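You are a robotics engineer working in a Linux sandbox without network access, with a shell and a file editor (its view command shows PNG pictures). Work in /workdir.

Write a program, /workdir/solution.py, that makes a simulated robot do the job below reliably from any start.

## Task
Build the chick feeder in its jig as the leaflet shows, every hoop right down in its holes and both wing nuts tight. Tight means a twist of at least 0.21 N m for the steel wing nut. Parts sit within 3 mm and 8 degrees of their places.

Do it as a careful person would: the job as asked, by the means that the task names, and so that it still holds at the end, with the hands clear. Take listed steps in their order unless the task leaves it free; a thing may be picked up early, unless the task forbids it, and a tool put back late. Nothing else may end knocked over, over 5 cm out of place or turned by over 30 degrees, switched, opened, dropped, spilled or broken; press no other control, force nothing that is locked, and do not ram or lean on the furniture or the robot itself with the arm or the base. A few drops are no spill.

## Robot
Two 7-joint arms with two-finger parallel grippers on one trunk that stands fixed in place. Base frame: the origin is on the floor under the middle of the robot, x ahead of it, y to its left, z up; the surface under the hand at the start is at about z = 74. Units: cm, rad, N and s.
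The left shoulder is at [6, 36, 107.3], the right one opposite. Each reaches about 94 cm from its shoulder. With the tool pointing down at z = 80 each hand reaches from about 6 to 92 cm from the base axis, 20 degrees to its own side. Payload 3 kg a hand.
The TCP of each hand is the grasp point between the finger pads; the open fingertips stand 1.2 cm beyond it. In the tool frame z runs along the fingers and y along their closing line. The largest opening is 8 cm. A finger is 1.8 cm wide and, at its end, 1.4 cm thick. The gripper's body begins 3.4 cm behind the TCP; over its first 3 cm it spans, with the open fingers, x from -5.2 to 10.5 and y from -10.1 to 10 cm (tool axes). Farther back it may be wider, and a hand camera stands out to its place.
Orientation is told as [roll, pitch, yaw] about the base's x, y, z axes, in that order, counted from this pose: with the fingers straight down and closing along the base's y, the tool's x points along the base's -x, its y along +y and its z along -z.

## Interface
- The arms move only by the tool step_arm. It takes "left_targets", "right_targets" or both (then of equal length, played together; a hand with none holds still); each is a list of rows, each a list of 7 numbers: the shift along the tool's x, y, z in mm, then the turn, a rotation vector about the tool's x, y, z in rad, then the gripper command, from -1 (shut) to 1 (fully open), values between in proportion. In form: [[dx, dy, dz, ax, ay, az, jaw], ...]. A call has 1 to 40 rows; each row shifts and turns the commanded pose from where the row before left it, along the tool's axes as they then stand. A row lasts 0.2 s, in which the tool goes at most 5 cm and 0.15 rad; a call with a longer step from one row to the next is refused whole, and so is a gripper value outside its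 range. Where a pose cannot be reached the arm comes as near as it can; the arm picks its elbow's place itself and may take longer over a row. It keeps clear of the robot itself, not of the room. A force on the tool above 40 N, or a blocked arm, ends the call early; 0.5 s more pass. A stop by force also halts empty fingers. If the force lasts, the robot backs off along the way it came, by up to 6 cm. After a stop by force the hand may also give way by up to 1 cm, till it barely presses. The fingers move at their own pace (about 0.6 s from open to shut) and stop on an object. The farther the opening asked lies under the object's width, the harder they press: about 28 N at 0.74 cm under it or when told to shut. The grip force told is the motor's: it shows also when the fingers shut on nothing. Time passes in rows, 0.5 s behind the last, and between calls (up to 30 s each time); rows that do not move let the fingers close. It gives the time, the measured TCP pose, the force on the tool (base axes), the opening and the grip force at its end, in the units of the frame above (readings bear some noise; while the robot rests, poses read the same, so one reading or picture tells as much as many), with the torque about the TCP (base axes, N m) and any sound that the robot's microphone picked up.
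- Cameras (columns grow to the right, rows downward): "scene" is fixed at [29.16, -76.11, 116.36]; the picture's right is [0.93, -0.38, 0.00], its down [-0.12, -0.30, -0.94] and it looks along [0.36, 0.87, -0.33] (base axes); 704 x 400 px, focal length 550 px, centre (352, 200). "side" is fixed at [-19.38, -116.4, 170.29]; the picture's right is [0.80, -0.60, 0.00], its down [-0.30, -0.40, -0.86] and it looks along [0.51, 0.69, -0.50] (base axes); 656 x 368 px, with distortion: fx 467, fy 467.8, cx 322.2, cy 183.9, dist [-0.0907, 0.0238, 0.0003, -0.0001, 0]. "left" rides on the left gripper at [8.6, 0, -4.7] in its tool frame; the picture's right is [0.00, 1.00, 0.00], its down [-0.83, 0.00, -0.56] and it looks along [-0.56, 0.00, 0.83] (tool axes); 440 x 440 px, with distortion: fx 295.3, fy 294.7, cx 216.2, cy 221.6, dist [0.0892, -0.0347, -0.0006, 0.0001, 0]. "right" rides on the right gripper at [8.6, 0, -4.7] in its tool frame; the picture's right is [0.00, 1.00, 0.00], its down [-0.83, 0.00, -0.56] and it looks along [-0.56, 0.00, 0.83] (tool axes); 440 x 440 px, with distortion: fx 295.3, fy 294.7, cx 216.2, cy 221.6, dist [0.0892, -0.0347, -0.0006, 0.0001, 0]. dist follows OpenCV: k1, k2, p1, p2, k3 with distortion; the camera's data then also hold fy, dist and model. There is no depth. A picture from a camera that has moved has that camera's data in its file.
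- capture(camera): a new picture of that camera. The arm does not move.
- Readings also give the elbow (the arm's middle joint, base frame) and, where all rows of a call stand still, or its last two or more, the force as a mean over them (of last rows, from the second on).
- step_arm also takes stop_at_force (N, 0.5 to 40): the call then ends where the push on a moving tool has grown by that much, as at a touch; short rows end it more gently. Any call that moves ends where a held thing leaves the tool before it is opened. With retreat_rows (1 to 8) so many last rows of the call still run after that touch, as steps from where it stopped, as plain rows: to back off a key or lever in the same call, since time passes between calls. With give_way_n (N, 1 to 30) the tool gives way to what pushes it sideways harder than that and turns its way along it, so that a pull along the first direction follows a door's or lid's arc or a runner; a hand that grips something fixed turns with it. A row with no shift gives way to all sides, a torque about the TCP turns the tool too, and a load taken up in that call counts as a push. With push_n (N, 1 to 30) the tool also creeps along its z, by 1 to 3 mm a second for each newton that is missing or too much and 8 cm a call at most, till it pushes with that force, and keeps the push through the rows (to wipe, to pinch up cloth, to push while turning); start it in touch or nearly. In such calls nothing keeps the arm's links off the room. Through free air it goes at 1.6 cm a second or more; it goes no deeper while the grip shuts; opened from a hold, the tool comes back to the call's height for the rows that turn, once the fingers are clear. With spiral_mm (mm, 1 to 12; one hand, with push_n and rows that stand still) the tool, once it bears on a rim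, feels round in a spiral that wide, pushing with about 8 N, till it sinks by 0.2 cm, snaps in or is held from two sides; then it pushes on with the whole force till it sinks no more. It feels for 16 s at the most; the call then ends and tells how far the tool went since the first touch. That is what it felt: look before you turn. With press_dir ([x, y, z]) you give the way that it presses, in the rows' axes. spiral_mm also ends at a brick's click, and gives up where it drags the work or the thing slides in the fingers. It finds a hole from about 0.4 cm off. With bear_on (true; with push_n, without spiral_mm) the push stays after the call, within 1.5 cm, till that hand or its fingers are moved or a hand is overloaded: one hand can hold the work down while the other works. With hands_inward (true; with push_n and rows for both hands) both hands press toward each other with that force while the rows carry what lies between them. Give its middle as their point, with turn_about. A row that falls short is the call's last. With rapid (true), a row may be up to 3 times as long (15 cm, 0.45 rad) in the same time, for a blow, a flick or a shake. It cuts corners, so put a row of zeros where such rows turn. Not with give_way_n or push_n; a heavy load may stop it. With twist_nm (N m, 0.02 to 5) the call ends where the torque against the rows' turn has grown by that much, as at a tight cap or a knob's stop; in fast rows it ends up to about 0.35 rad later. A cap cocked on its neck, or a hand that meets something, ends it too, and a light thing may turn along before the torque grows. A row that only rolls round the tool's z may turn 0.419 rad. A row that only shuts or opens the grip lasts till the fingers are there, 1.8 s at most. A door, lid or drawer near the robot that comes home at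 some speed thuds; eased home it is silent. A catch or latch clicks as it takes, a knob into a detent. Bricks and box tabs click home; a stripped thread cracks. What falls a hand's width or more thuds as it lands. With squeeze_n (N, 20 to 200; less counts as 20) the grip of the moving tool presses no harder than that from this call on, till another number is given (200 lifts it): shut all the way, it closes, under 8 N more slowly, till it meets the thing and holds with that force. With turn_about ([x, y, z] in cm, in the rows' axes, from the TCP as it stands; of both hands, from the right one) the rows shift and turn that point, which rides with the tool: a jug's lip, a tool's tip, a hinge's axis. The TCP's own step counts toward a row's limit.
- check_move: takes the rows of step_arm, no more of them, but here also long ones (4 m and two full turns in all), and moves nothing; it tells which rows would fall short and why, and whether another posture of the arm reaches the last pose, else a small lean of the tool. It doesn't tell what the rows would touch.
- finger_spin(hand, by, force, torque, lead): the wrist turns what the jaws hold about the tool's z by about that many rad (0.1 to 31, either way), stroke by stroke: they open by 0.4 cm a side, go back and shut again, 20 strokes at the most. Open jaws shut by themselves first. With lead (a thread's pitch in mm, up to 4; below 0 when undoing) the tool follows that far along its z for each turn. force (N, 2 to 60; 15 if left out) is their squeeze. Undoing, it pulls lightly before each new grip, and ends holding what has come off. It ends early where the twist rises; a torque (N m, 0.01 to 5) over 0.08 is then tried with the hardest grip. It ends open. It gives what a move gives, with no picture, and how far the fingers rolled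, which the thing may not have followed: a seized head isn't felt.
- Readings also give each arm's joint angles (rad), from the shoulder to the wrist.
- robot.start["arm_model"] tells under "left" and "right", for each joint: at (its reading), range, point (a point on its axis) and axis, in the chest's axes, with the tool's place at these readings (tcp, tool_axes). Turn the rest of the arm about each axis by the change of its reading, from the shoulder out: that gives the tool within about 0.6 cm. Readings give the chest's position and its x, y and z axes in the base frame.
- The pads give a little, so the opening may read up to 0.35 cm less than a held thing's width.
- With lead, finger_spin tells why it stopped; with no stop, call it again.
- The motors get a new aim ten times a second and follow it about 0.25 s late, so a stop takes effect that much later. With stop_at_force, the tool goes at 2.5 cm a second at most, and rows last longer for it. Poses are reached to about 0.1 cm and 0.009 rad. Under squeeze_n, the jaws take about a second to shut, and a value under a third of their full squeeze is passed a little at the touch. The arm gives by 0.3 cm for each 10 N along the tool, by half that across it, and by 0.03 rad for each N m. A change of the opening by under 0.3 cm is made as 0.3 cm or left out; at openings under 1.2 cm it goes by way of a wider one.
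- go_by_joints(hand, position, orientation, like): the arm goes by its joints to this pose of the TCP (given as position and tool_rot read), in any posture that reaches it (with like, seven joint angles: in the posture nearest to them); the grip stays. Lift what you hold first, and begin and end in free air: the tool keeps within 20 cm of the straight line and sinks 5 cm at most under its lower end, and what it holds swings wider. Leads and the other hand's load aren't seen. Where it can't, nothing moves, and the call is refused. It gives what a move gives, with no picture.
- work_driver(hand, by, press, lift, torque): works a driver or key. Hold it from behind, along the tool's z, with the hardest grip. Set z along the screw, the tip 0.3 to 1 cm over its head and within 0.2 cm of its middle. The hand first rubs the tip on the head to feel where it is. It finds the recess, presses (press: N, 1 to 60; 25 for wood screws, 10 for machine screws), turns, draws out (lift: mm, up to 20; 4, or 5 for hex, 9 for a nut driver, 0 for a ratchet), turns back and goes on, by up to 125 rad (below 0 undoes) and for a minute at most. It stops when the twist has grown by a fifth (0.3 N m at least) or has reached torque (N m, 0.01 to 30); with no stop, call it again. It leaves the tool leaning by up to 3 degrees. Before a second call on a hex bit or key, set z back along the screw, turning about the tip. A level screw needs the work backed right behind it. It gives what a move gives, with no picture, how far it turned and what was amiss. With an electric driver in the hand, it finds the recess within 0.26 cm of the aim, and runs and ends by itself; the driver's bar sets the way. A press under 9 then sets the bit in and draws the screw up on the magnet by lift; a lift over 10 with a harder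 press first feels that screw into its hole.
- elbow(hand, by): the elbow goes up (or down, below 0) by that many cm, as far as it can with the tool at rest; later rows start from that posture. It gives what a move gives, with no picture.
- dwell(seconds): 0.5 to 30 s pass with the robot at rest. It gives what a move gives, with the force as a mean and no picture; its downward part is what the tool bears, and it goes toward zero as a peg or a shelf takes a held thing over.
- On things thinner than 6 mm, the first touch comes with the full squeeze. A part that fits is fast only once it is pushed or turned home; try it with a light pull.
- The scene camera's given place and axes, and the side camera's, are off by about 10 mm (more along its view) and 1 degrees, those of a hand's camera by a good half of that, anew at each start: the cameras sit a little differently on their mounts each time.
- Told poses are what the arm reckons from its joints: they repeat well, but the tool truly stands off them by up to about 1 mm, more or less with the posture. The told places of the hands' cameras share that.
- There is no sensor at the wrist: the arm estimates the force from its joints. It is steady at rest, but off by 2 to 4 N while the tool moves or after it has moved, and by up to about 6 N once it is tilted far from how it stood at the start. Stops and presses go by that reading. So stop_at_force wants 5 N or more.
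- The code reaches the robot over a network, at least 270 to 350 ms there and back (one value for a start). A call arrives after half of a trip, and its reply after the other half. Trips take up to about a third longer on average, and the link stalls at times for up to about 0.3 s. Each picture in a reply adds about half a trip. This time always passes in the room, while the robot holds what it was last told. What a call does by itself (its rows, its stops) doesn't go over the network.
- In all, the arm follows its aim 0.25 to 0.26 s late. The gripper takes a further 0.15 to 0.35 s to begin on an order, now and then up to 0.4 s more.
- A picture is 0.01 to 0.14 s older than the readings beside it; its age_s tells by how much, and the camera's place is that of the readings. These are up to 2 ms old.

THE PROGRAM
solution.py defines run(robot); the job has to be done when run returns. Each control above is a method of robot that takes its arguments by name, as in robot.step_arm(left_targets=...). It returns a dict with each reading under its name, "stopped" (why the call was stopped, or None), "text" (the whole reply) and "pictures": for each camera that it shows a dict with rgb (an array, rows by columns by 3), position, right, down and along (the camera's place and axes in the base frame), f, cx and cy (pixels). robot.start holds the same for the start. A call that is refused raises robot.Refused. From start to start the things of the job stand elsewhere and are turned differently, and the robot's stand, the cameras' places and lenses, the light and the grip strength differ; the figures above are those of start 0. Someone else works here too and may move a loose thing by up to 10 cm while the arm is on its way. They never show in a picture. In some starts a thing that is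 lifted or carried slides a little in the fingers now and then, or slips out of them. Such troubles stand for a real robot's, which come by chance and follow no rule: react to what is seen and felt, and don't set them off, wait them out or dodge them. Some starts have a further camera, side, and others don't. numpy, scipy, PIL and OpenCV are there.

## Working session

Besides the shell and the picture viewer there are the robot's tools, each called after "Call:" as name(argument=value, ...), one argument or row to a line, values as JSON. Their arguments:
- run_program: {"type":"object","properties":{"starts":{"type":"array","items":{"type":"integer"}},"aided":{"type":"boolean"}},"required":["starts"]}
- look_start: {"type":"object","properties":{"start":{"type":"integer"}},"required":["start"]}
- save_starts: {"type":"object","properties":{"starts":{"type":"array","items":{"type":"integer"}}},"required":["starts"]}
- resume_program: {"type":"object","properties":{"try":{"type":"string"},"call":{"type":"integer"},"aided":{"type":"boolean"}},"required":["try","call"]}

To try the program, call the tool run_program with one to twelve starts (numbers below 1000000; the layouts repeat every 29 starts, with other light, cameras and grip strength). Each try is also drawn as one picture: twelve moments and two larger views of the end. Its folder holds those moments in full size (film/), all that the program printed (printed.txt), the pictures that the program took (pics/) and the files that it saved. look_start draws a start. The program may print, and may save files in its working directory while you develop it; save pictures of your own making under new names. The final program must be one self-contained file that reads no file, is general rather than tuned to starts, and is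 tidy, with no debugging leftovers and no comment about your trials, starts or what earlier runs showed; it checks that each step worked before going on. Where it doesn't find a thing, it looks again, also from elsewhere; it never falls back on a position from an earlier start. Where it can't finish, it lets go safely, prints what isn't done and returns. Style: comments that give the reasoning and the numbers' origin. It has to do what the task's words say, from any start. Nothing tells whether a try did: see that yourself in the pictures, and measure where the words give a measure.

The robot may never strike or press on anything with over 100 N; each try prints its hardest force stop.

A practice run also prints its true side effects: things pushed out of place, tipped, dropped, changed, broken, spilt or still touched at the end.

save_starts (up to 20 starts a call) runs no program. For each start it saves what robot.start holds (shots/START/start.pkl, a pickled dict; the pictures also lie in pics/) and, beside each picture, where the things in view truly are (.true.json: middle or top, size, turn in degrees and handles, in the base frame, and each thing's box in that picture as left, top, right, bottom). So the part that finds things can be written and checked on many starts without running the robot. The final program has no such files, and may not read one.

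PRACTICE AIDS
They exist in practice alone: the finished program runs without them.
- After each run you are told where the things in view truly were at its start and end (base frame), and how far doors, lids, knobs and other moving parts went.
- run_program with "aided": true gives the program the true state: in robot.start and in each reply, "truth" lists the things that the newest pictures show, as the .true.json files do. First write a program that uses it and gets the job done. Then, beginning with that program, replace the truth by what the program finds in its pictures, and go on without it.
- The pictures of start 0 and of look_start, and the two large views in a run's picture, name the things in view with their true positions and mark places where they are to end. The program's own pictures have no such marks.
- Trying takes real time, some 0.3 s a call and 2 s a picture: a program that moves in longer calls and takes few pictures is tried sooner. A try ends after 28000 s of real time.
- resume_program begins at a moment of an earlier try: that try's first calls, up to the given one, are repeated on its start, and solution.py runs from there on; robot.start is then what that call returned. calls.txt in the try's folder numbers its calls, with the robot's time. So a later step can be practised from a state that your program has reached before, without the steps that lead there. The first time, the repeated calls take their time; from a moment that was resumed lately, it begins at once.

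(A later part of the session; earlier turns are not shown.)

```bash
cd /workdir && cat src/70_nuts.py; cat dev/build.sh dev/harness.py dev/n.sh
```

```text
# ------------------------------------------------------------- the wing nuts

BETWEEN_TIPS = WING_LEVEL * Z


def resting(R):
    """A nut with some axes that rests on the level z = 0, with the middle of its wing tips over the origin."""
    points = (NUT.outline.points - BETWEEN_TIPS) @ R.T
    return Pose(-R @ BETWEEN_TIPS - points[:, 2].min() * Z, R)


# It stands, lies with its wings level, lies rolled onto either wing, or lies on both wings with its base up.
STANDING, LYING, *ASKEW = [resting(turn(X, tilt) @ turn(Z, spin)) for tilt, spin in ((0, 0), (90, 0), (90, 19), (90, -19), (117, 0))]
# To stand it up, a hand takes it by its wing tips and pitches over by more than 55 degrees; from within
# 36 degrees of upright it falls onto its base.  Pairs of pitches for taking and for letting go:
TURN_UP = {"lying": [(-8, 56), (0, 60), (6, 64)], "base up": [(-25, 60)]}
# A nut may lie so near the jig that the fingers only fit if they take it with part of their width.
ANY_WAY = list(itertools.product(range(0, 360, 15), (-24, -17, -9, 0, 8, 16, 26, 38), (0, -0.4, 0.4, -0.65, 0.65)))
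FEEDER = solid(([-12.6, -3.6, 0], [12.6, 3.6, 4.6]), ([-12.6, -2, 0], [12.6, 2, 8.6]))   # all that will stand on the trough


def off_the_bench(rest, ways):
    """How to take a resting nut in some ways (yaw, pitch, aside): midway between the points that the pads will meet."""
    points, found = rest(NUT.outline.points), []
    for yaw, pitch, aside in ways:
        along = points @ heading(yaw + 90)
        ends = [np.average(points, axis=0, weights=np.exp(k * along / 0.08)) for k in (-1, 1)]
        askew = abs((ends[1] - ends[0]) @ heading(yaw))
        middle = (ends[0] + ends[1]) / 2 + aside * heading(yaw)
        found.append(grip_at(at_height(middle, pad_height(pitch)), yaw, pitch, 2 * askew + 10 * aside ** 2, rest))
    return Handling(found, 4.2, (1.0 if ways is ANY_WAY else 2.5, 3.3), grounded=rest.R[2, 2] < 0.7)


def fit_nut(bench, nut, views, level):
    """The best (merit, pose) for a nut that stands or lies on a level, near where it is thought to be."""
    others, blockers, fits = bench.standing([nut]), bench.blockers([nut]), []
    # The sides of an upright nut mirror the wood; only what faces up looks like steel.
    tops = [piece[piece[:, 2] > low] for piece, low in zip(NUT_PIECES, (0.9, 1.6, 1.6))]
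    for rest in [STANDING, LYING] + ASKEW:
        pieces, yaws = (tops, range(0, 180, 15)) if rest is STANDING else (NUT_PIECES, range(0, 360, 15))
        for share, guess in match_shape(views, pieces, "steel", [flat(level * Z, yaw) @ rest for yaw in yaws], nut.middle, 3.0, others)[:2]:
            place = lambda v: sliding(guess)(v).nudged([0, 0, 0, 0, 0, np.radians(v[3])]).shifted(v[4] * Z)
            spin = 6 if abs(rest.R[2, 2]) < 0.1 else 0.01
            pose, edges = fit_outline(views, NUT.outline, place, np.array([0.1, 0.1, 6, spin, 0.05]), (5, 3, 2, 1.5),
                                      lambda pose: NUT.solids(pose) + blockers)
            fits.append((edges + 0.2 * share, pose))
    note(f"study {[round(float(f[0]), 2) for f in fits]}")
    return max(fits, key=lambda fit: fit[0])


def study_nut(bench, nut):
    """Finds out from close by where a nut is, and returns how it rests."""
    hand = max(bench.hands, key=lambda hand: min(hand.slack(Pose(nut.middle + 8 * Z, down())), 8) - norm(hand.aim.p - nut.middle) / 8)
    views, level = close_looks(bench, hand, nut, at_height(nut.middle, bench.height + 0.7)), hand.trough.p[2] - RIM
    merit, pose = fit_nut(bench, nut, views, level) if views else (0, None)
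    note(f"  {hand.side} {pose and np.round(pose(Z), 1)} {pose and np.round(pose.R[2], 2)}")
    if merit < 0.78:                     # nuts reach 0.9 and more, other things 0.7 at the most
        if nut.part is NUT_SPOT:
            bench.add("blemish", NUT_SPOT, nut.pose)   # so that the next search passes over it
        raise Mishap(nut, "is not where it seemed to be")
    rest = resting(turn(Z, -pose.yaw) @ pose.R)
    nut.part, nut.pose = NUT, flat(at_height(pose(BETWEEN_TIPS), level), pose.yaw) @ rest
    return rest


def beside_feeder(bench, nut):
    return np.vstack([bench.cloud([nut]), bench.trough.pose(FEEDER.cloud)])


def ease(bench, pose, handling, hands, cloud):
    return min(effort(bench, hand, pose @ hold.inv(), handling.opening, cloud) for hand in hands for _, hold in handling.grips)


def free_spots(bench, nut, rest, handling, hands, otherwise=np.inf):
    """Pairs (cost, flat pose) on the near half of the bench where one of some hands could take a resting nut.

    otherwise: the cost of a spot where they could not.
    """
    cloud, spots = beside_feeder(bench, nut), []
    for x, y in itertools.product((40, 45, 50, 58), range(-42, 43, 7)):
        space = norm(cloud[:, :2] - [x, y]).min()
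        for yaw in range(0, 360, 45) if space > 5 else ():
            spot = flat([x, y, bench.height], yaw)
            cost = min(ease(bench, spot @ rest, handling, hands, cloud), otherwise)
            spots.append((cost + want(space, 13, 0.03) + norm(spot.p - nut.pose.p) / 15, spot))
    return sorted((spot for spot in spots if spot[0] < np.inf), key=lambda spot: spot[0])


def raised(release, handling):
    """A pose for letting go over the level z = 0, raised as far as the hand needs to clear that."""
    low, high, needed = hand_boxes(handling.opening)
    corners = (release @ handling.grips[0][1].inv())(box_corners(low, high))
    return release.shifted(max((needed - corners[..., 2].min(1)).max(), 0) * Z)


def stand_up(bench, nut, hand):
    """Moves and turns a nut until it stands upright where a hand can take it.  Returns False if it is hemmed in."""
    to_stud = STANDING, HANDLING["nut"], [hand]
    to_turn = LYING, off_the_bench(LYING, [(90, -25, 0)]), bench.hands
    for _ in range(8):
        rest, choices = study_nut(bench, nut), []
        upright = rest.R[2, 2] > 0.7
        if upright and ease(bench, nut.pose, HANDLING["nut"], [hand], beside_feeder(bench, nut)) < 2.5:
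            return True
        if not upright:
            spots = free_spots(bench, nut, *to_stud, otherwise=6)
            for take, leave in TURN_UP["lying" if rest.R[2, 2] > -0.2 else "base up"]:
                handling = off_the_bench(rest, [(90, take, 0)])
                release = raised(resting(turn(X, take - leave) @ rest.R), handling)
                targets = [(cost + (leave - 56) / 3, spot @ release) for cost, spot in spots]
                choices.append((plan(bench, [nut], handling, targets), handling, targets))
        choices = [choice for choice in choices if choice[0] and choice[0][0] < 15]
        if not choices:
            # It is only moved for now, to where there is room for the next step.
            handling = off_the_bench(rest, ANY_WAY)
            targets = [(cost, spot @ rest) for cost, spot in free_spots(bench, nut, *(to_stud if upright else to_turn))]
            choices = [(plan(bench, [nut], handling, targets), handling, targets)]
            if choices[0][0] is None:
                return False
        (cost, mover, _, hold, index), handling, targets = min(choices, key=lambda choice: choice[0][0])
        note(f"plan nut move {mover.side} {cost:.1f} {len(handling.grips)} to {np.round(targets[index][1].p)} {targets[index][1].yaw:.0f} pitch {angle_between((nut.pose @ hold.inv()).R, down(mover.split(nut.pose @ hold.inv())[0])):.0f} yaw {mover.split(nut.pose @ hold.inv())[0]:.0f} -> {mover.split(targets[index][1] @ hold.inv())[0]:.0f}")
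        pick(bench, mover, nut, hold, handling)
        set_down(bench, mover, targets[index][1], handling.opening)
    return False


def stand_nuts_up(bench):
    """Done before all else, as the hoops would bar the way to a nut that lies beside the jig."""
    for hand in bench.hands:
        persist(bench, lambda: stand_up(bench, loose(bench, "nut", lambda nut: nut.part is NUT_SPOT)[0], hand))


class Spanner:
    """A hand at a stud.  It leans away from the bracket, which lets it swing 45 degrees to either side."""

    SWING, OPENING = 45, 3.9
    TRAVEL, TURNS = 0.58, 6              # from the thread's start down to the bracket; M6 has a pitch of 1 mm

    def __init__(self, bench, hand, nut):
        self.bench, self.hand, self.nut = bench, hand, nut
        self.start = nut.seat.p          # where the nut met the thread
        self.swing, self.sunk = 0.0, 0.0

    @property
    def yaw(self):
        return self.hand.trough.yaw + (180 if self.start[0] > 0 else 0)

    def tool(self, swing, rise=0.0):
        # The pads span the wing tips and the top of the body; 2.5 mm inward, their lowest corner clears the jig.
        R = down(self.yaw + swing, NUT_PITCH)
        pad = self.hand.trough(self.start) + (1.5 - 0.75 * self.sunk + rise) * Z + 0.25 * heading(self.yaw + swing)
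        return Pose(pad - R @ PAD, R)

    def turn_to(self, swing, step=8.0, **options):
        swings = np.linspace(self.swing, swing, int(np.ceil(abs(swing - self.swing) / step)) + 1)[1:]
        stopped = self.hand.follow([self.tool(s) for s in swings], **options)
        self.swing = wrap(self.hand.split(self.hand.pose)[0] - self.yaw) if stopped else swing
        return stopped

    def look(self):
        """A picture from above the nut."""
        bench, hand, lifted = self.bench, self.hand, self.tool(self.swing, 2.5)
        hand.jaw = self.OPENING
        if norm(hand.aim.p - lifted.p) < 3:
            hand.follow(hand.line(lifted, 1.0) + hand.swing(self.tool(0, 5), lifted))
        else:
            bench.travel(hand, self.tool(0, 5))
        self.swing = 0.0
        return look_at_work(bench, hand, None)[0]

    def wings(self):
        """The swing at which the pads are parallel to the nut's wings."""
        bench, hand, nut, view = self.bench, self.hand, self.nut, self.look()
        blockers = bench.blockers([nut]) + hand.solids()
        boxes, fits = (lambda pose: NUT.solids(pose) + blockers), []
        guesses = [hand.trough @ flat(self.start - self.sunk * Z, yaw) for yaw in range(0, 180, 10)]
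        for guess in sorted(guesses, key=lambda pose: -support([view], NUT.outline.placed(pose), boxes(pose), 3)[0])[:4]:
            fits.append(fit_outline([view], NUT.outline, lambda v: sliding(guess)(v).shifted(v[3] * Z),
                                    np.array([0.08, 0.08, 5, 0.08]), (5, 3, 2, 1.5), boxes))
        pose, share = max(fits, key=lambda fit: fit[1])
        note(f"wings {[round(f[1], 2) for f in fits]} {np.round(hand.trough.inv()(pose.p) - self.start, 2)} {pose.yaw:.0f} {[(t['centre'], t['yaw'], t['tilt']) for t in truths(hand, 'nut') if norm(t['centre'] - nut.pose.p) < 3]}")
        return wrap(pose.yaw - self.yaw - 40, 180) + 40

    def shut(self):
        self.hand.grip(0)
        if self.hand.opening < 1.0:      # the nut's body is 1.4 cm across, the stud 0.6
            self.hand.grip(self.OPENING)
            self.hand.move(self.tool(self.swing, 3), 1.0)
            self.nut.seat = None
            raise Mishap(self.nut, "is not on its stud")

    def come_down(self, swing):
        self.hand.follow(self.hand.swing(self.tool(swing, 2.5)))
        self.hand.settle(self.tool(swing))
        self.swing = swing

    def spin_down(self):
        """Quarter turns, on the wing tips and on the body by turns, until the nut is nearly seated."""
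        self.look()
        self.come_down(0)
        turned = 0.0
        while turned < 360 * self.TURNS - 140:
            start = self.swing
            self.shut()
            self.sunk = self.TRAVEL * (turned + 90) / (360 * self.TURNS)
            stiff = self.turn_to(-self.SWING, twist_nm=0.45)
            note(f"stroke {turned:.0f} {start:.0f}->{self.swing:.0f} w {self.hand.opening} M {self.hand.moment[2]:.2f} F {self.hand.force}")
            self.hand.grip(self.OPENING)
            if stiff:
                break
            turned += start - self.swing
            self.turn_to(self.SWING)

    def tighten(self):
        """Short strokes, in which the pads' edges drive the wings, until the nut has withstood the twist three times."""
        hand, held = self.hand, 0
        for _ in range(50):
            # The edges meet the wings 33 degrees past parallel; 15 degrees on, a fast nut has pried the jaws open.
            self.come_down(float(np.clip(self.wings() - 20, 28 - self.SWING, self.SWING)))
            self.shut()
            start, width = self.swing, hand.opening
            self.turn_to(start - 28, 3, twist_nm=0.9)
            loaded, pried, force = hand.moment[2], hand.opening - width, hand.force
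            hand.grip(self.OPENING)
            # The told moment is off by up to 0.2 N m after a move, but the same before and after letting go.
            twist = loaded - hand.moment[2]
            note(f"tighten {start:.0f}->{self.swing:.0f} w {width} pried {pried:.2f} twist {twist:.2f} F {force} {hand.force}")
            held += twist > 0.3
            if held == 3:
                self.sunk = self.TRAVEL
                self.nut.seat = flat(self.start - self.TRAVEL * Z, self.wings() + self.yaw - hand.trough.yaw)
                return
        raise Trouble("the nut does not get tight")


def screw_on(bench, hand, seats):
    """Puts a nut on the stud on a hand's side and tightens it."""
    handling = HANDLING["nut"]
    nut = min(loose(bench, "nut"), key=lambda nut: (nut.pose.R[2, 2] < 0.7, ease(bench, nut.pose, handling, [hand], bench.cloud())))
    choice = stand_up(bench, nut, hand) and plan(bench, [nut], handling, [(0, bench.trough.pose @ seat) for seat in seats], [hand])
    if not choice:
        raise Trouble("no hand can get at the nut")
    pick(bench, hand, nut, choice[3], handling)
    insert(bench, hand, seats[choice[4]], handling)
    mark(bench, "screw")
    spanner = Spanner(bench, hand, nut)
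    spanner.spin_down()
    mark(bench, "tighten")
    # The strokes jog the trough, and the bracket creeps round its stud; once clamped it would stay so.
    bracket = min((t for t in bench.things if t.name == "bracket"), key=lambda t: norm(t.pose.p - nut.pose.p))
    for _ in range(3):
        if inspect(bench, hand, bracket, [spanner.look()])[1] < 2.5:
            break
        straighten(bench, bracket)
    spanner.tighten()
#!/bin/bash
cd /workdir; if [ -n "$1" ]; then cat src/*.py dev/harness.py dev/st.py dev/$1.py > solution.py; else cat src/*.py | grep -v '^ *\(note\|mark\)(' > solution.py; fi
cat src/*.py > dev/sol.py; python3 -m py_compile solution.py


# ---- dev harness
import pickle, time
np.set_printoptions(suppress=True,precision=3,linewidth=200)
LOG=[]; TAG=['']
_look=Hand.look
def _logged(s):
    r=s.robot.capture(camera=s.side); pic=r['pictures'][s.side]
    import sys
    LOG.append(dict(tag=TAG[0] or sys._getframe(1).f_code.co_name,side=s.side,pic=pic,p=s.pose.p,R=s.pose.R,q=s.joints,open=s.opening,truth=r.get('truth'),mount=s.mount.copy(),hues=s.hues,aim=(s.aim.p,s.aim.R),hold=s.held and (s.held.name,s.hold.p,s.hold.R),t=s.reply['time_s'],trough=None if s.trough is None else (s.trough.p,s.trough.R)))
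    s.truth=r.get('truth')
    return View(pic,s.mount,s.opening,s.hues)
Hand.look=_logged
def show(s,tag=''):
    print(tag,s.side[0],'t%.0f'%s.reply['time_s'],s.pose.p,np.round(np.degrees(s.reply[s.side+'_tool_rot']),1),'F',s.force,'M',s.moment,'op',s.opening,(s.reply['stopped'] or '')[:90])
def dump(): pickle.dump(LOG,open('log.pkl','wb'))
def run(robot):
    try: main(robot)
    finally: dump()

NOTES=[]; NOW=[0]
_read=Hand.read
def _rd(s,reply):
    _read(s,reply); NOW[0]=reply['time_s']
    if reply.get('stopped'): note('STOP '+reply['stopped'][:110]+' %s F%s'%(s.pose.p,s.force))
Hand.read=_rd
def note(t): NOTES.append('%4.0f #%d %s'%(NOW[0],len(LOG)-1,t))
_dump=dump
def dump():
    _dump(); open('notes.txt','w').write('\n'.join(NOTES)+'\n')

# ---- checkpoints for resume_program
MARKS=[]
def _pp(P): return None if P is None else (P.p.tolist(),P.R.tolist())
def _pq(P): return None if P is None else Pose(*P)
def _pname(part): return next(k for k,v in globals().items() if v is part)
def mark(B,label):
    T=B.things; ix=lambda t: None if t is None or t not in T else T.index(t)
    MARKS.append(dict(label=label,t=NOW[0],height=B.height,things=[(t.name,_pname(t.part),_pp(t.pose),ix(t.holder),_pp(t.seat),getattr(t,'tight',False)) for t in T],
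      hands=[dict(mount=h.mount.tolist(),trough=_pp(h.trough),hues=None if h.hues is None else [x.tolist() for x in h.hues],aim=_pp(h.aim),jaw=h.jaw,held=ix(h.held),hold=_pp(h.hold)) for h in B.hands]))
def restore(robot,S):
    B=Bench(robot); B.height=S['height']
    for n,p,P,_,seat,tight in S['things']: t=B.add(n,globals()[p],_pq(P)); t.seat=_pq(seat); t.tight=tight
    for t,row in zip(B.things,S['things']): t.holder=None if row[3] is None else B.things[row[3]]
    B.trough=next(t for t in B.things if t.name=='trough')
    for h,d in zip(B.hands,S['hands']):
        h.mount=np.array(d['mount']); h.trough=_pq(d['trough']); h.hues=[np.array(x) for x in d['hues']]; h.aim=_pq(d['aim']); h.jaw=d['jaw']
        h.held=None if d['held'] is None else B.things[d['held']]; h.hold=_pq(d['hold'])
    return B
_dump2=dump
def dump():
    _dump2(); pickle.dump(MARKS,open('marks.pkl','wb'))
def truths(h,name): return [t for t in (h.truth or []) if name in t['name']]
#!/bin/bash
# n.sh run start [grep -v pattern]
grep -v "${3:-^$}" /workdir/runs/$(printf %03d $1)*_start$2/notes.txt | sed 's/stopped in row//; s/the force on the tool changed by as much as was asked; the commanded pose now l//; s/the torque grew by the amount asked; the commanded pose is now the measured one/TQ/' | cut -c1-${W:-170}
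```

Call:
run_program(
  starts=[0,5,7,11],
  aided=true,
)

```text
start 0: the program ran to its end; ended at 655 s after 368 calls; force stops 0; side effects: none; picture: runs/025_start0/film.png
truly, at the start (base frame, cm): trough partition middle [52.9, 24.0, 77.2], turned -100.0 degrees; trough partition middle [52.2, 20.1, 77.2], turned -100.0 degrees; wire hoop middle [82.2, 28.4, 77.5], turned -91.0 degrees; wire hoop middle [82.1, 25.1, 77.5], turned -91.0 degrees; wire hoop middle [82.0, 21.9, 77.5], turned -91.0 degrees; wire hoop middle [82.0, 18.7, 77.5], turned -91.0 degrees; wire hoop middle [81.9, 15.5, 77.5], turned -91.0 degrees; wire hoop middle [81.8, 12.4, 77.5], turned -91.0 degrees; wire hoop middle [81.8, 9.1, 77.5], turned -91.0 degrees; wire hoop middle [81.7, 6.0, 77.5], turned -91.0 degrees; fork bracket middle [48.6, -26.8, 80.2], turned 18.0 degrees; fork bracket middle [61.9, -33.5, 80.2], turned -109.0 degrees; red spinner bar middle [82.6, -13.4, 74.8], turned -93.0 degrees; steel wing nut middle [72.2, -2.3, 75.0], turned -84.0 degrees; steel wing nut middle [71.8, -13.7, 74.7], turned 79.0 degrees; partition block middle [52.6, 22.1, 75.0], turned -100.0 degrees
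truly, at the end (base frame, cm): trough partition middle [64.1, 3.6, 78.1], turned -89.0 degrees; trough partition middle [64.1, -7.6, 78.1], turned -90.0 degrees; wire hoop middle [64.1, 7.9, 80.9], turned -90.0 degrees; wire hoop middle [64.1, 5.1, 80.9], turned -90.0 degrees; wire hoop middle [64.0, 2.3, 80.9], turned -90.0 degrees; wire hoop middle [64.1, -0.5, 80.9], turned -90.0 degrees; wire hoop middle [64.1, -3.3, 80.9], turned -90.0 degrees; wire hoop middle [64.0, -6.5, 80.9], turned -90.0 degrees; wire hoop middle [81.8, 9.1, 77.5], turned -91.0 degrees; wire hoop middle [81.7, 6.0, 77.5], turned -91.0 degrees; fork bracket middle [48.6, -26.8, 80.2], turned 18.0 degrees; fork bracket middle [61.9, -33.5, 80.2], turned -109.0 degrees; red spinner bar middle [82.6, -13.4, 74.8], turned -93.0 degrees; steel wing nut middle [45.0, 0.1, 75.0], turned -89.0 degrees; steel wing nut middle [39.4, -13.3, 75.0], turned -133.0 degrees; partition block middle [52.6, 22.2, 75.0], turned -100.0 degrees
missing []
the nut slipped out of the jaws: looking again
TROUBLE no hand can get at the hoop
[1, 1, 0, 1, 1, 8, 1, 1]

start 5: the program ran to its end; ended at 657 s after 380 calls; force stops 0; side effects: feeder hoop7 is still touched; picture: runs/025_start5/film.png
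truly, at the start (base frame, cm): trough partition middle [56.9, 28.3, 77.2], turned -123.0 degrees; trough partition middle [54.7, 24.9, 77.2], turned -123.0 degrees; wire hoop middle [75.7, 20.4, 77.5], turned -95.0 degrees; wire hoop middle [75.4, 17.2, 77.5], turned -95.0 degrees; wire hoop middle [75.2, 14.0, 77.5], turned -95.0 degrees; wire hoop middle [74.9, 10.8, 77.5], turned -95.0 degrees; wire hoop middle [74.6, 7.6, 77.5], turned -95.0 degrees; wire hoop middle [74.4, 4.5, 77.5], turned -95.0 degrees; wire hoop middle [74.1, 1.2, 77.5], turned -95.0 degrees; wire hoop middle [73.9, -1.9, 77.5], turned -95.0 degrees; fork bracket middle [45.0, -21.7, 80.2], turned -158.0 degrees; fork bracket middle [52.6, -46.6, 80.2], turned -77.0 degrees; red spinner bar middle [78.2, -24.4, 74.8], turned -90.0 degrees; steel wing nut middle [71.5, -22.7, 74.7], turned -70.0 degrees; steel wing nut middle [72.8, -16.4, 74.7], turned -134.0 degrees; partition block middle [55.8, 26.6, 75.0], turned -123.0 degrees
truly, at the end (base frame, cm): trough partition middle [59.0, -12.5, 78.1], turned -90.0 degrees; trough partition middle [59.0, -1.4, 78.1], turned -90.0 degrees; wire hoop middle [59.0, 2.9, 80.9], turned -90.0 degrees; wire hoop middle [58.9, 0.1, 80.9], turned -90.0 degrees; wire hoop middle [59.0, -2.7, 80.9], turned -90.0 degrees; wire hoop middle [59.0, -5.5, 80.9], turned -90.0 degrees; wire hoop middle [59.0, -8.3, 80.9], turned -90.0 degrees; wire hoop middle [59.0, -11.1, 80.9], turned -90.0 degrees; wire hoop middle [59.0, -13.9, 80.9], turned -90.0 degrees; wire hoop middle [41.6, -42.0, 101.4], turned -90.0 degrees; fork bracket middle [45.0, -21.7, 80.2], turned -158.0 degrees; fork bracket middle [52.6, -46.6, 80.2], turned -77.0 degrees; red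 spinner bar middle [78.2, -24.4, 74.8], turned -90.0 degrees; steel wing nut middle [44.4, 0.6, 75.0], turned 46.0 degrees; steel wing nut middle [40.0, -6.3, 75.0], turned 15.0 degrees; partition block middle [55.8, 26.6, 75.0], turned -123.0 degrees
missing []
the left arm keeps its posture: it found no way there; nothing moved
TROUBLE the left arm is stuck: out of reach
[1, 1, 1, 1, 1, 1, 0, 0]

start 7: the program ran to its end; ended at 524 s after 287 calls; force stops 0; side effects: none; picture: runs/025_start7/film.png
truly, at the start (base frame, cm): trough partition middle [52.9, 21.9, 77.2], turned -91.0 degrees; trough partition middle [52.9, 17.9, 77.2], turned -91.0 degrees; wire hoop middle [72.3, 22.4, 77.5], turned -94.0 degrees; wire hoop middle [72.1, 19.1, 77.5], turned -94.0 degrees; wire hoop middle [71.8, 15.9, 77.5], turned -94.0 degrees; wire hoop middle [71.6, 12.7, 77.5], turned -94.0 degrees; wire hoop middle [71.4, 9.5, 77.5], turned -94.0 degrees; wire hoop middle [71.2, 6.4, 77.5], turned -94.0 degrees; wire hoop middle [70.9, 3.1, 77.5], turned -94.0 degrees; wire hoop middle [70.7, 0.0, 77.5], turned -94.0 degrees; fork bracket middle [58.1, -41.4, 80.2], turned -95.0 degrees; fork bracket middle [48.4, -24.9, 80.2], turned 162.0 degrees; red spinner bar middle [70.0, -33.2, 74.8], turned 0.0 degrees; steel wing nut middle [71.1, -11.9, 74.7], turned 103.0 degrees; steel wing nut middle [78.6, -9.0, 74.7], turned 148.0 degrees; partition block middle [52.9, 19.9, 75.0], turned -91.0 degrees
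truly, at the end (base frame, cm): trough partition middle [59.1, -1.3, 78.1], turned -90.0 degrees; trough partition middle [59.1, -12.5, 78.1], turned -90.0 degrees; wire hoop middle [59.1, 2.9, 80.9], turned -91.0 degrees; wire hoop middle [59.1, 0.1, 80.9], turned -90.0 degrees; wire hoop middle [59.0, -3.1, 80.9], turned -90.0 degrees; wire hoop middle [71.6, 12.7, 77.5], turned -94.0 degrees; wire hoop middle [71.4, 9.5, 77.5], turned -94.0 degrees; wire hoop middle [71.2, 6.4, 77.5], turned -94.0 degrees; wire hoop middle [70.9, 3.1, 77.5], turned -94.0 degrees; wire hoop middle [70.7, 0.0, 77.5], turned -94.0 degrees; fork bracket middle [58.1, -41.4, 80.2], turned -95.0 degrees; fork bracket middle [48.4, -24.9, 80.2], turned 162.0 degrees; red spinner bar middle [70.0, -33.2, 74.8], turned 0.0 degrees; steel wing nut middle [44.6, 0.4, 75.0], turned 43.0 degrees; steel wing nut middle [40.6, -7.0, 75.0], turned -110.0 degrees; partition block middle [52.9, 19.8, 75.0], turned -92.0 degrees
missing []
the partition slipped out of the jaws: looking again
TROUBLE no hand can get at the hoop
[1, 0, 8, 1, 1, 1, 1, 1]

start 11: the program ran to its end; ended at 465 s after 245 calls; force stops 0; side effects: none; picture: runs/025_start11/film.png
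truly, at the start (base frame, cm): trough partition middle [54.2, 24.6, 77.2], turned -93.0 degrees; trough partition middle [53.9, 20.6, 77.2], turned -93.0 degrees; wire hoop middle [72.7, 15.3, 77.5], turned -83.0 degrees; wire hoop middle [73.1, 12.1, 77.5], turned -83.0 degrees; wire hoop middle [73.5, 8.9, 77.5], turned -83.0 degrees; wire hoop middle [73.9, 5.7, 77.5], turned -83.0 degrees; wire hoop middle [74.2, 2.5, 77.5], turned -83.0 degrees; wire hoop middle [74.6, -0.5, 77.5], turned -83.0 degrees; wire hoop middle [75.0, -3.8, 77.5], turned -83.0 degrees; wire hoop middle [75.4, -6.9, 77.5], turned -83.0 degrees; fork bracket middle [63.2, -38.9, 80.2], turned -80.0 degrees; fork bracket middle [51.4, -45.1, 80.2], turned -151.0 degrees; red spinner bar middle [79.4, -30.7, 74.8], turned -85.0 degrees; steel wing nut middle [72.1, -14.5, 74.7], turned 77.0 degrees; steel wing nut middle [71.0, -36.5, 74.7], turned 93.0 degrees; partition block middle [54.0, 22.6, 75.0], turned -93.0 degrees
truly, at the end (base frame, cm): trough partition middle [59.1, -6.3, 78.1], turned -90.0 degrees; trough partition middle [59.1, -17.5, 78.1], turned -90.0 degrees; wire hoop middle [58.9, -2.1, 80.9], turned -90.0 degrees; wire hoop middle [59.0, -5.3, 80.9], turned -90.0 degrees; wire hoop middle [73.5, 8.9, 77.5], turned -83.0 degrees; wire hoop middle [73.9, 5.7, 77.5], turned -83.0 degrees; wire hoop middle [74.2, 2.5, 77.5], turned -83.0 degrees; wire hoop middle [74.6, -0.5, 77.5], turned -83.0 degrees; wire hoop middle [75.0, -3.8, 77.5], turned -83.0 degrees; wire hoop middle [75.4, -6.9, 77.5], turned -83.0 degrees; fork bracket middle [63.2, -38.9, 80.2], turned -80.0 degrees; fork bracket middle [51.4, -45.1, 80.2], turned -151.0 degrees; red spinner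 bar middle [79.4, -30.7, 74.8], turned -85.0 degrees; steel wing nut middle [40.0, -13.2, 75.0], turned -20.0 degrees; steel wing nut middle [40.0, -34.2, 75.0], turned 0.0 degrees; partition block middle [54.0, 22.7, 75.0], turned -93.0 degrees
missing []
TROUBLE no hand can get at the hoop
[1, 8, 1, 1, 1, 1, 1, 1]
```

```bash
cd /workdir && W=220 dev/n.sh 25 11 'trough\|STOP' | tail -40; echo; W=220 dev/n.sh 25 7 'trough\|STOP' | tail -45
```

```text
 262 #43 plan partition left 0.6 [54.2 24.7 79.6] pitch 0 yaw -3
 267 #45 refit partition 0.90 76 moved [-0.03 -0.11  0.03] 0.4
 274 #46 refit partition 0.86 18 moved [ 0.02 -0.    0.01] 0.2
 276 #46 grip 0.16
 287 #46 STUCK right out of reach at [ 50.83 -17.36  89.51] for [ 52.231 -15.026  90.423] [-2.234 -0.103  2.752  2.599  0.939  0.099 -1.023]  reach, approached as far as the arm can: row 20 (row 20: the arm would meet th
right joints allow a turn about the tool's z of: [0.0, -2.618]
chest position: [0.01, -0.01, 107.3]
chest axes: [[1.0, 0.0, -0.0001], [0.0, 1.0, -0.0001], [0.0001, 0.0001, 1.0]]
 295 #48 hold partition 0.75 [ 0.12  0.01 -0.03] [ 0.5 -0.1  0.1]
 300 #50 hold partition 0.77 [-0.07 -0.   -0.  ] [-0.2  0.  -0. ]
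 307 #50 probe [0. 0. 0.] False 0.48 F [ 1.7 -1.3 -0.3]
 313 #50 home False 0.01 F [-1.  -1.7  4. ]
 318 #52 inspect partition 0.80 [ 0.05 -0.01  0.04] [-0.2 -1.   0.1] [([59.1, -6.3, 78.1], -90.0, 0)]
 318 #52 plan partition left 0.6 [54.  20.7 79.6] pitch 0 yaw -4
 326 #54 refit partition 0.89 78 moved [-0.04 -0.05 -0.01] 0.9
 335 #55 refit partition 0.64 16 moved [ 0. -0. -0.] 0.1
 337 #55 grip 0.16
 346 #57 hold partition 0.74 [ 0.07 -0.01 -0.01] [-0.   0.8 -0. ]
 351 #59 hold partition 0.69 [-0.04  0.01  0.05] [ 0.3 -0.4  0.2]
 360 #59 probe [0. 0. 0.] False 0.42 F [-0.3 -0.3  1.4]
 365 #59 home False 0.06 F [-1.3  0.8  2.9]
 371 #61 inspect partition 0.80 [-0.03 -0.03 -0.07] [-0.2 -0.2 -0.1] [([59.1, -17.5, 78.1], -90.0, 0)]
 371 #61 plan hoop left 2.3 [72.8 15.5 80.2] pitch 0 yaw 7
 379 #63 refit hoop 0.91 38 moved [-0.07 -0.06  0.02] 0.8
 384 #64 refit hoop 0.91 39 moved [-0.01  0.    0.02] 0.1
 386 #64 grip 0.25
 394 #66 hold hoop 0.93 [-0.02  0.01  0.08] [ 0.7 -1.   0.1]
 397 #68 hold hoop 0.93 [-0.11  0.    0.05] [-0.3 -0.7 -0. ]
 403 #68 probe [0. 0. 0.] False 0.41 F [-1.5 -3.   2. ]
 406 #68 home True 0.24 F [-1.1 -1.8  0.8]
 414 #70 inspect hoop 0.90 [ 0.14 -0.07  0.05] [ 0.7 -1.   0.1] [([58.9, -2.1, 80.9], -90.0, 1)]
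 414 #70 plan hoop left 3.8 [73.2 12.2 80.2] pitch 8 yaw 7
 422 #72 refit hoop 0.93 48 moved [-0.02 -0.15 -0.  ] 1.7
 427 #73 refit hoop 0.95 24 moved [-0.  0. -0.] 0.0
 429 #73 grip 0.25
 437 #75 hold hoop 0.88 [0.04 0.   0.14] [-0.2 -0.1  0. ]
 440 #77 hold hoop 0.90 [0.02 0.   0.01] [ 0.3 -0.1  0.1]
 445 #77 probe [0. 0. 0.] False 0.39 F [-0.6  0.1  3.2]
 448 #77 home False 0.09 F [0.2 0.8 8.4]
 455 #79 inspect hoop 0.89 [0.09 0.29 0.  ] [-8.5 -0.4 -0.2] [([59.0, -5.3, 80.9], -90.0, 8)]

 279 #48 plan partition left 0.6 [53.  21.9 79.8] pitch 0 yaw -1
 284 #50 refit partition 0.95 79 moved [-0.18 -0.03 -0.07] 0.5
 290 #51 refit partition 0.89 15 moved [ 0.09  0.01 -0.07] 0.5
 292 #51 grip 0.15
 300 #53 hold partition 0.82 [0.01 0.   0.09] [0.4 0.1 0.1]
 303 #55 hold partition 0.76 [-0.05  0.   -0.1 ] [ 0.3 -0.7  0. ]
 311 #55 probe [0. 0. 0.] False 0.40 F [ 0.  -2.5  1. ]
 316 #55 home False 0.02 F [ 0.1 -1.1  2.8]
 323 #57 inspect partition 0.77 [ 0.04 -0.06  0.01] [-0.2 -1.  -0.5] [([59.1, -1.3, 78.1], -90.0, 0)]
 323 #57 plan partition left 0.6 [52.9 18.  79.8] pitch 0 yaw -1
 331 #59 refit partition 0.98 79 moved [-0.17 -0.1  -0.07] 0.7
 337 #60 refit partition 0.83 20 moved [ 0.04  0.01 -0.05] 0.5
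 339 #60 grip 0.15
 348 #62 hold partition 0.82 [-0.04  0.    0.03] [ 0.3 -0.3  0.1]
 352 #64 hold partition 0.77 [ 0.03 -0.   -0.01] [ 0.2  1.7 -0. ]
 360 #64 probe [0. 0. 0.] False 0.51 F [-0.2 -3.7 -1.8]
 366 #64 home True 0.14 F [ 1.5 -0.8  0.9]
 371 #66 inspect partition 0.77 [-0.02  0.02 -0.1 ] [ 1.1 -0.2 -0.1] [([59.1, -12.5, 78.1], -90.0, 0)]
 371 #66 plan hoop left 2.3 [72.5 22.5 80.4] pitch 0 yaw -4
 381 #68 refit hoop 0.92 31 moved [-0.1  -0.05 -0.05] 0.3
 387 #69 refit hoop 0.92 31 moved [ 0.02  0.02 -0.03] 0.2
 389 #69 grip 0.27
 398 #71 hold hoop 0.94 [ 0.04  0.01 -0.01] [ 0.7 -0.   0.3]
 401 #73 hold hoop 0.88 [-0.06 -0.    0.1 ] [-0.3 -0.9 -0.1]
 407 #73 probe [0. 0. 0.] False 0.46 F [-0.7 -1.7  0.1]
 410 #73 home True 0.19 F [ 1.8 -0.8  0.2]
 418 #75 inspect hoop 0.93 [ 0.07 -0.    0.04] [ 0.4 -0.3 -1.2] [([59.0, 2.9, 80.9], -91.0, 1)]
 418 #75 plan hoop left 3.4 [72.2 19.1 80.4] pitch 16 yaw -4
 427 #77 refit hoop 0.98 27 moved [-0.13 -0.08 -0.04] 0.5
 434 #78 refit hoop 0.91 21 moved [ 0.02 -0.   -0.02] 0.6
 436 #78 grip 0.27
 445 #80 hold hoop 0.83 [0.1  0.01 0.08] [-0.3  0.1 -0.1]
 448 #82 hold hoop 0.88 [-0.06  0.01 -0.03] [-0.3  0.3 -0. ]
 454 #82 probe [0. 0. 0.] False 0.48 F [-0.5 -1.   1.2]
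 456 #82 home False 0.05 F [-1.7 -0.4  7.7]
 465 #84 inspect hoop 0.90 [-0.03 -0.05  0.08] [ 0.1  0.3 -0.4] [([59.1, 0.1, 80.9], -90.0, 0)]
 465 #84 plan hoop left 4.2 [72.  15.9 80.4] pitch 16 yaw -4
 473 #86 refit hoop 0.97 28 moved [-0.11 -0.07 -0.05] 0.5
 480 #87 refit hoop 0.95 21 moved [ 0.01  0.01 -0.04] 0.7
 482 #87 grip 0.27
 491 #89 hold hoop 0.86 [ 0.02  0.   -0.01] [-0.  -0.3 -0. ]
 494 #91 hold hoop 0.92 [-0.    0.01  0.03] [-0.3 -0.2  0. ]
 503 #91 probe [0. 0. 0.] False 0.48 F [ 0.9 -1.5  1. ]
 506 #91 home True 0.10 F [ 0.3 -0.7  2.4]
 514 #93 inspect hoop 0.85 [0.03 0.29 0.  ] [-6.7 -0.8 -0. ] [([59.0, -3.1, 80.9], -90.0, 8)]
```

```bash
cd /workdir && W=420 dev/n.sh 25 5 'trough' | tail -22; tail -12 runs/025_start5/calls.txt | cut -c1-200; W=200 dev/n.sh 25 0 'trough\|STOP' | grep -n -i 'inspect\|MISHAP\|home'
```

```text
 562 #108 probe [0. 0. 0.] False 0.45 F [-0.1  1.1  0.4]
 564 #108 home False 0.06 F [-0.6  1.2  6. ]
 572 #110 inspect hoop 0.85 [ 0.03 -0.06  0.06] [ 1.8 -0.5  0.1] [([59.0, -11.1, 80.9], -90.0, 1)]
 572 #110 plan hoop left 5.6 [74.2  1.2 80.2] pitch 0 yaw -5
 580 #112 refit hoop 0.89 32 moved [-0.13 -0.1  -0.01] 1.3
 585 #113 refit hoop 0.90 32 moved [ 0.  0. -0.] 0.1
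 587 #113 grip 0.26
 596 #115 hold hoop 0.88 [-0.03 -0.    0.02] [-0.3  0.3 -0. ]
 599 #117 hold hoop 0.91 [ 0.04  0.   -0.05] [0.2 0.  0.1]
 605 #117 probe [0. 0. 0.] False 0.49 F [0.2 1.8 2.4]
 607 #117 home False 0.07 F [-0.6  2.5  8.9]
 614 #119 inspect hoop 0.89 [ 0.06 -0.03  0.04] [ 1.1 -0.4 -0.3] [([59.0, -13.9, 80.9], -90.0, 0)]
 614 #119 plan hoop right 3.4 [73.9 -1.8 80.2] pitch 0 yaw -5
 629 #121 refit hoop 0.89 28 moved [0.02 0.   0.02] 1.3
 635 #122 refit hoop 0.89 29 moved [-0.01 -0.    0.01] 0.1
 637 #122 grip 0.26
 646 #122 STUCK left out of reach at [51.71 -5.94 93.8 ] for [52.143 -8.04  93.508] [ 0.407  0.29   0.319  2.25  -0.119  0.188 -0.068] force: 44.0
right_joint angles: [0.529, 0.319, -0.169, 2.227, 0.099, 0.599, 0.291]
right_elbow: [21.9, -28.3, 134.81]
left joints allow a turn about the tool's z of: [1.047, 0.0]
chest position: [0.01, -0.0, 107.29]
chest axes: [[1.0, -0.0001, -0.0001], [0.0001, 1.0, 0.0001], [0.0001, -0.0001, 1.0]]
368 633.5 s step_arm
369 634.9 s step_arm
370 635.2 s capture
371 637.0 s step_arm
372 638.8 s step_arm
373 642.3 s step_arm
374 646.0 s step_arm
375 647.1 s step_arm
376 648.5 s step_arm
377 651.9 s step_arm
378 656.4 s step_arm
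379 656.7 s capture
34: 200 #36 MISHAP the nut slipped out of the jaws
51: 302 #52 home False 0.00 F [-4.6  0.3  6. ]
52: 309 #54 inspect partition 0.80 [0.13 0.04 0.01] [-0.  -1.4 -0.2] [([64.1, 3.6, 78.1], -89.0, 0)]
60: 354 #61 home False 0.09 F [-2.3 -0.1  4.2]
61: 359 #63 inspect partition 0.75 [ 0.09  0.03 -0.03] [ 0.2 -1.9 -0.2] [([64.1, -7.6, 78.1], -90.0, 0)]
69: 395 #70 home False 0.13 F [-3.1 -0.7  5.2]
70: 403 #72 inspect hoop 0.89 [-0.01 -0.08 -0.  ] [ 2.  -0.3 -0.7] [([64.1, 7.9, 80.9], -90.0, 1)]
78: 440 #79 home False 0.12 F [-2.8 -0.4  5.3]
79: 448 #81 inspect hoop 0.91 [-0.01 -0.07 -0.01] [ 2.3  0.1 -0.7] [([64.1, 5.1, 80.9], -90.0, 1)]
87: 485 #88 home False 0.11 F [-4.3  0.4  5.2]
88: 492 #90 inspect hoop 0.87 [ 0.05 -0.06  0.04] [ 0.8 -0.1 -0. ] [([64.0, 2.3, 80.9], -90.0, 0)]
96: 529 #97 home False 0.12 F [-4.5 -1.2  5.8]
97: 536 #99 inspect hoop 0.86 [ 0.03 -0.08  0.06] [ 1.4  0.1 -0.3] [([64.1, -0.5, 80.9], -90.0, 1)]
105: 575 #106 home False 0.11 F [-3.1 -0.5  7.2]
106: 583 #108 inspect hoop 0.82 [ 0.03 -0.07  0.03] [ 0.3  0.1 -0.2] [([64.1, -3.3, 80.9], -90.0, 1)]
118: 638 #119 home False 0.08 F [-5.2  1.9  5.7]
119: 646 #121 inspect hoop 0.87 [0.07 0.31 0.04] [-7.2 -0.6 -0. ] [([64.0, -6.5, 80.9], -90.0, 8)]
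```

```bash
cd /workdir && W=200 dev/n.sh 25 7 'trough' | sed -n 18,60p; W=200 dev/n.sh 25 0 'trough' | sed -n 25,50p; grep -h "STUCK" runs/025*/notes.txt | cut -c1-330
```

```text
  91 #24 nut [ 70.8   -11.6    74.164] 90.0
 104 #26 study [0.45, 0.5, 0.98, 0.96, 0.94, 0.82, 0.96, 0.79, 0.78, 0.7]
 104 #26   right [78.7 -9.  75. ] [0.01 1.   0.  ]
 104 #26 plan nut move right 5.3 960 to [41. -7. 75.] -90 pitch 9 yaw -32 -> 90
 118 #28 refit nut 0.85 107 moved [-0.09  0.07  0.  ] 2.0
 123 #29 refit nut 0.89 103 moved [-0.02 -0.   -0.  ] 0.2
 126 #29 ground -0.35 [0.3 0.3 1.5]
 128 #29 grip 1.85
 153 #31 study [0.5, 0.55, 1.06, 1.03, 0.69, 0.79, 1.07, 1.04, 0.88, 0.81]
 153 #31   right [40.3 -7.1 74.9] [-0.36  0.93  0.  ]
 153 #31 plan nut move right 2.5 1 to [41. -7. 75.] -109 pitch 8 yaw 1 -> -0
 161 #33 refit nut 0.89 120 moved [-0.12  0.02 -0.01] 2.8
 169 #34 refit nut 0.86 113 moved [ 0.02 -0.02 -0.03] 0.7
 173 #34 ground -0.38 [0.  0.2 3.2]
 174 #34 grip 2.82
 194 #36 study [0.98, 0.96, 0.49, 0.41, 0.47, 0.48, 0.45, 0.42, 0.46, 0.52]
 194 #36   right [40.7 -7.  75.2] [0. 0. 1.]
 203 #38 study [0.63, 0.63, 1.05, 1.02, 1.03, 0.89, 1.03, 1.03, 0.79, 0.72]
 203 #38   right [ 71.1 -11.9  75. ] [0.03 1.   0.  ]
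 203 #38 plan nut move right 7.5 1 to [45.  0. 75.] 46 pitch 0 yaw 194 -> 135
 212 #40 refit nut 0.90 117 moved [ 0.08  0.   -0.02] 2.2
 217 #41 refit nut 0.91 107 moved [-0.01  0.01 -0.01] 0.4
 220 #41 ground -0.29 [0.5 1.5 1.6]
 222 #41 grip 2.99
 249 #43 study [0.93, 0.73, 0.39, 0.45, 0.42, 0.36, 0.42, 0.44, 0.45, 0.42]
 249 #43   right [44.6  0.5 75.2] [0. 0. 1.]
 249 #43 plan partition left 0.6 [53.1 22.  79.8] pitch 0 yaw -1
 260 #45 refit partition 0.97 80 moved [-0.26 -0.07 -0.08] 0.6
 268 #46 refit partition 0.92 15 moved [ 0.07  0.01 -0.05] 0.4
 270 #46 grip 0.15
 274 #46 STOP  4 (left hand): the held thing left the tool; the commanded pose is now the measured one [53.08 20.85 84.88] F[-0.9 -1.  -1.5]
 274 #46 MISHAP the partition slipped out of the jaws
 279 #48 plan partition left 0.6 [53.  21.9 79.8] pitch 0 yaw -1
 284 #50 refit partition 0.95 79 moved [-0.18 -0.03 -0.07] 0.5
 290 #51 refit partition 0.89 15 moved [ 0.09  0.01 -0.07] 0.5
 292 #51 grip 0.15
 300 #53 hold partition 0.82 [0.01 0.   0.09] [0.4 0.1 0.1]
 303 #55 hold partition 0.76 [-0.05  0.   -0.1 ] [ 0.3 -0.7  0. ]
 311 #55 probe [0. 0. 0.] False 0.40 F [ 0.  -2.5  1. ]
 316 #55 home False 0.02 F [ 0.1 -1.1  2.8]
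 323 #57 inspect partition 0.77 [ 0.04 -0.06  0.01] [-0.2 -1.  -0.5] [([59.1, -1.3, 78.1], -90.0, 0)]
 323 #57 plan partition left 0.6 [52.9 18.  79.8] pitch 0 yaw -1
 331 #59 refit partition 0.98 79 moved [-0.17 -0.1  -0.07] 0.7
 155 #31 study [0.97, 0.72, 0.44, 0.35, 0.4, 0.37, 0.44, 0.38, 0.49, 0.42]
 155 #31   right [45.  -0.  74.9] [0. 0. 1.]
 164 #33 study [0.62, 0.53, 1.03, 1.01, 0.99, 1.01, 1.01, 0.69, 0.72, 0.74]
 164 #33   right [ 71.7 -13.7  74.6] [0.02 1.   0.  ]
 164 #33 plan nut move right 7.7 960 to [ 46. -15.  75.] -135 pitch 9 yaw 184 -> -30
 183 #35 refit nut 0.87 118 moved [-0.01  0.05 -0.05] 2.8
 188 #36 refit nut 0.79 81 moved [-0.    0.01  0.  ] 0.4
 191 #36 ground -0.05 [-3.3 -0.1  5.5]
 193 #36 grip 2.98
 200 #36 STOP  17 (right hand): the held thing left the tool; the commanded pose is now the measured one [ 57.97 -13.66  81.06] F[0.1 0.5 0.8]
 200 #36 MISHAP the nut slipped out of the jaws
 212 #40 study [0.46, 0.54, 0.85, 0.79, 0.76, 0.78, 0.83, 0.73, 1.06, 1.05]
 212 #40   right [ 55.2 -12.8  74.5] [ 0.    0.89 -0.45]
 212 #40 plan nut move right 8.6 1 to [ 40. -14.  75.] 45 pitch 25 yaw 11 -> 135
 222 #42 refit nut 0.89 116 moved [ 0.07 -0.09 -0.  ] 1.9
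 227 #43 refit nut 0.84 82 moved [ 0.    0.03 -0.  ] 1.0
 230 #43 STOP  7 (right hand):  [ 54.78 -13.05  75.46] F[-0.6  3.3  1.1]
 230 #43 ground -0.09 [-0.6  3.3  1.1]
 232 #43 grip 2.98
 259 #45 study [0.95, 0.81, 0.4, 0.39, 0.37, 0.4, 0.46, 0.4, 0.37, 0.44]
 259 #45   right [ 39.4 -13.3  74.9] [0. 0. 1.]
 259 #45 plan partition left 0.6 [53.1 24.1 79.6] pitch 0 yaw -10
 265 #47 refit partition 0.98 73 moved [-0.16  0.01 -0.05] 0.6
 274 #48 refit partition 0.98 73 moved [ 0.06 -0.   -0.03] 0.4
 276 #48 grip 0.17
 285 #50 hold partition 0.80 [ 0.05 -0.01  0.03] [-0.5  0.4 -0.2]
 287 #46 STUCK right out of reach at [ 50.83 -17.36  89.51] for [ 52.231 -15.026  90.423] [-2.234 -0.103  2.752  2.599  0.939  0.099 -1.023]  reach, approached as far as the arm can: row 20 (row 20: the arm would meet the other arm; short by 0.6 cm and 0.052 rad)
 646 #122 STUCK left out of reach at [51.71 -5.94 93.8 ] for [52.143 -8.04  93.508] [ 0.407  0.29   0.319  2.25  -0.119  0.188 -0.068] force: 44.0
```

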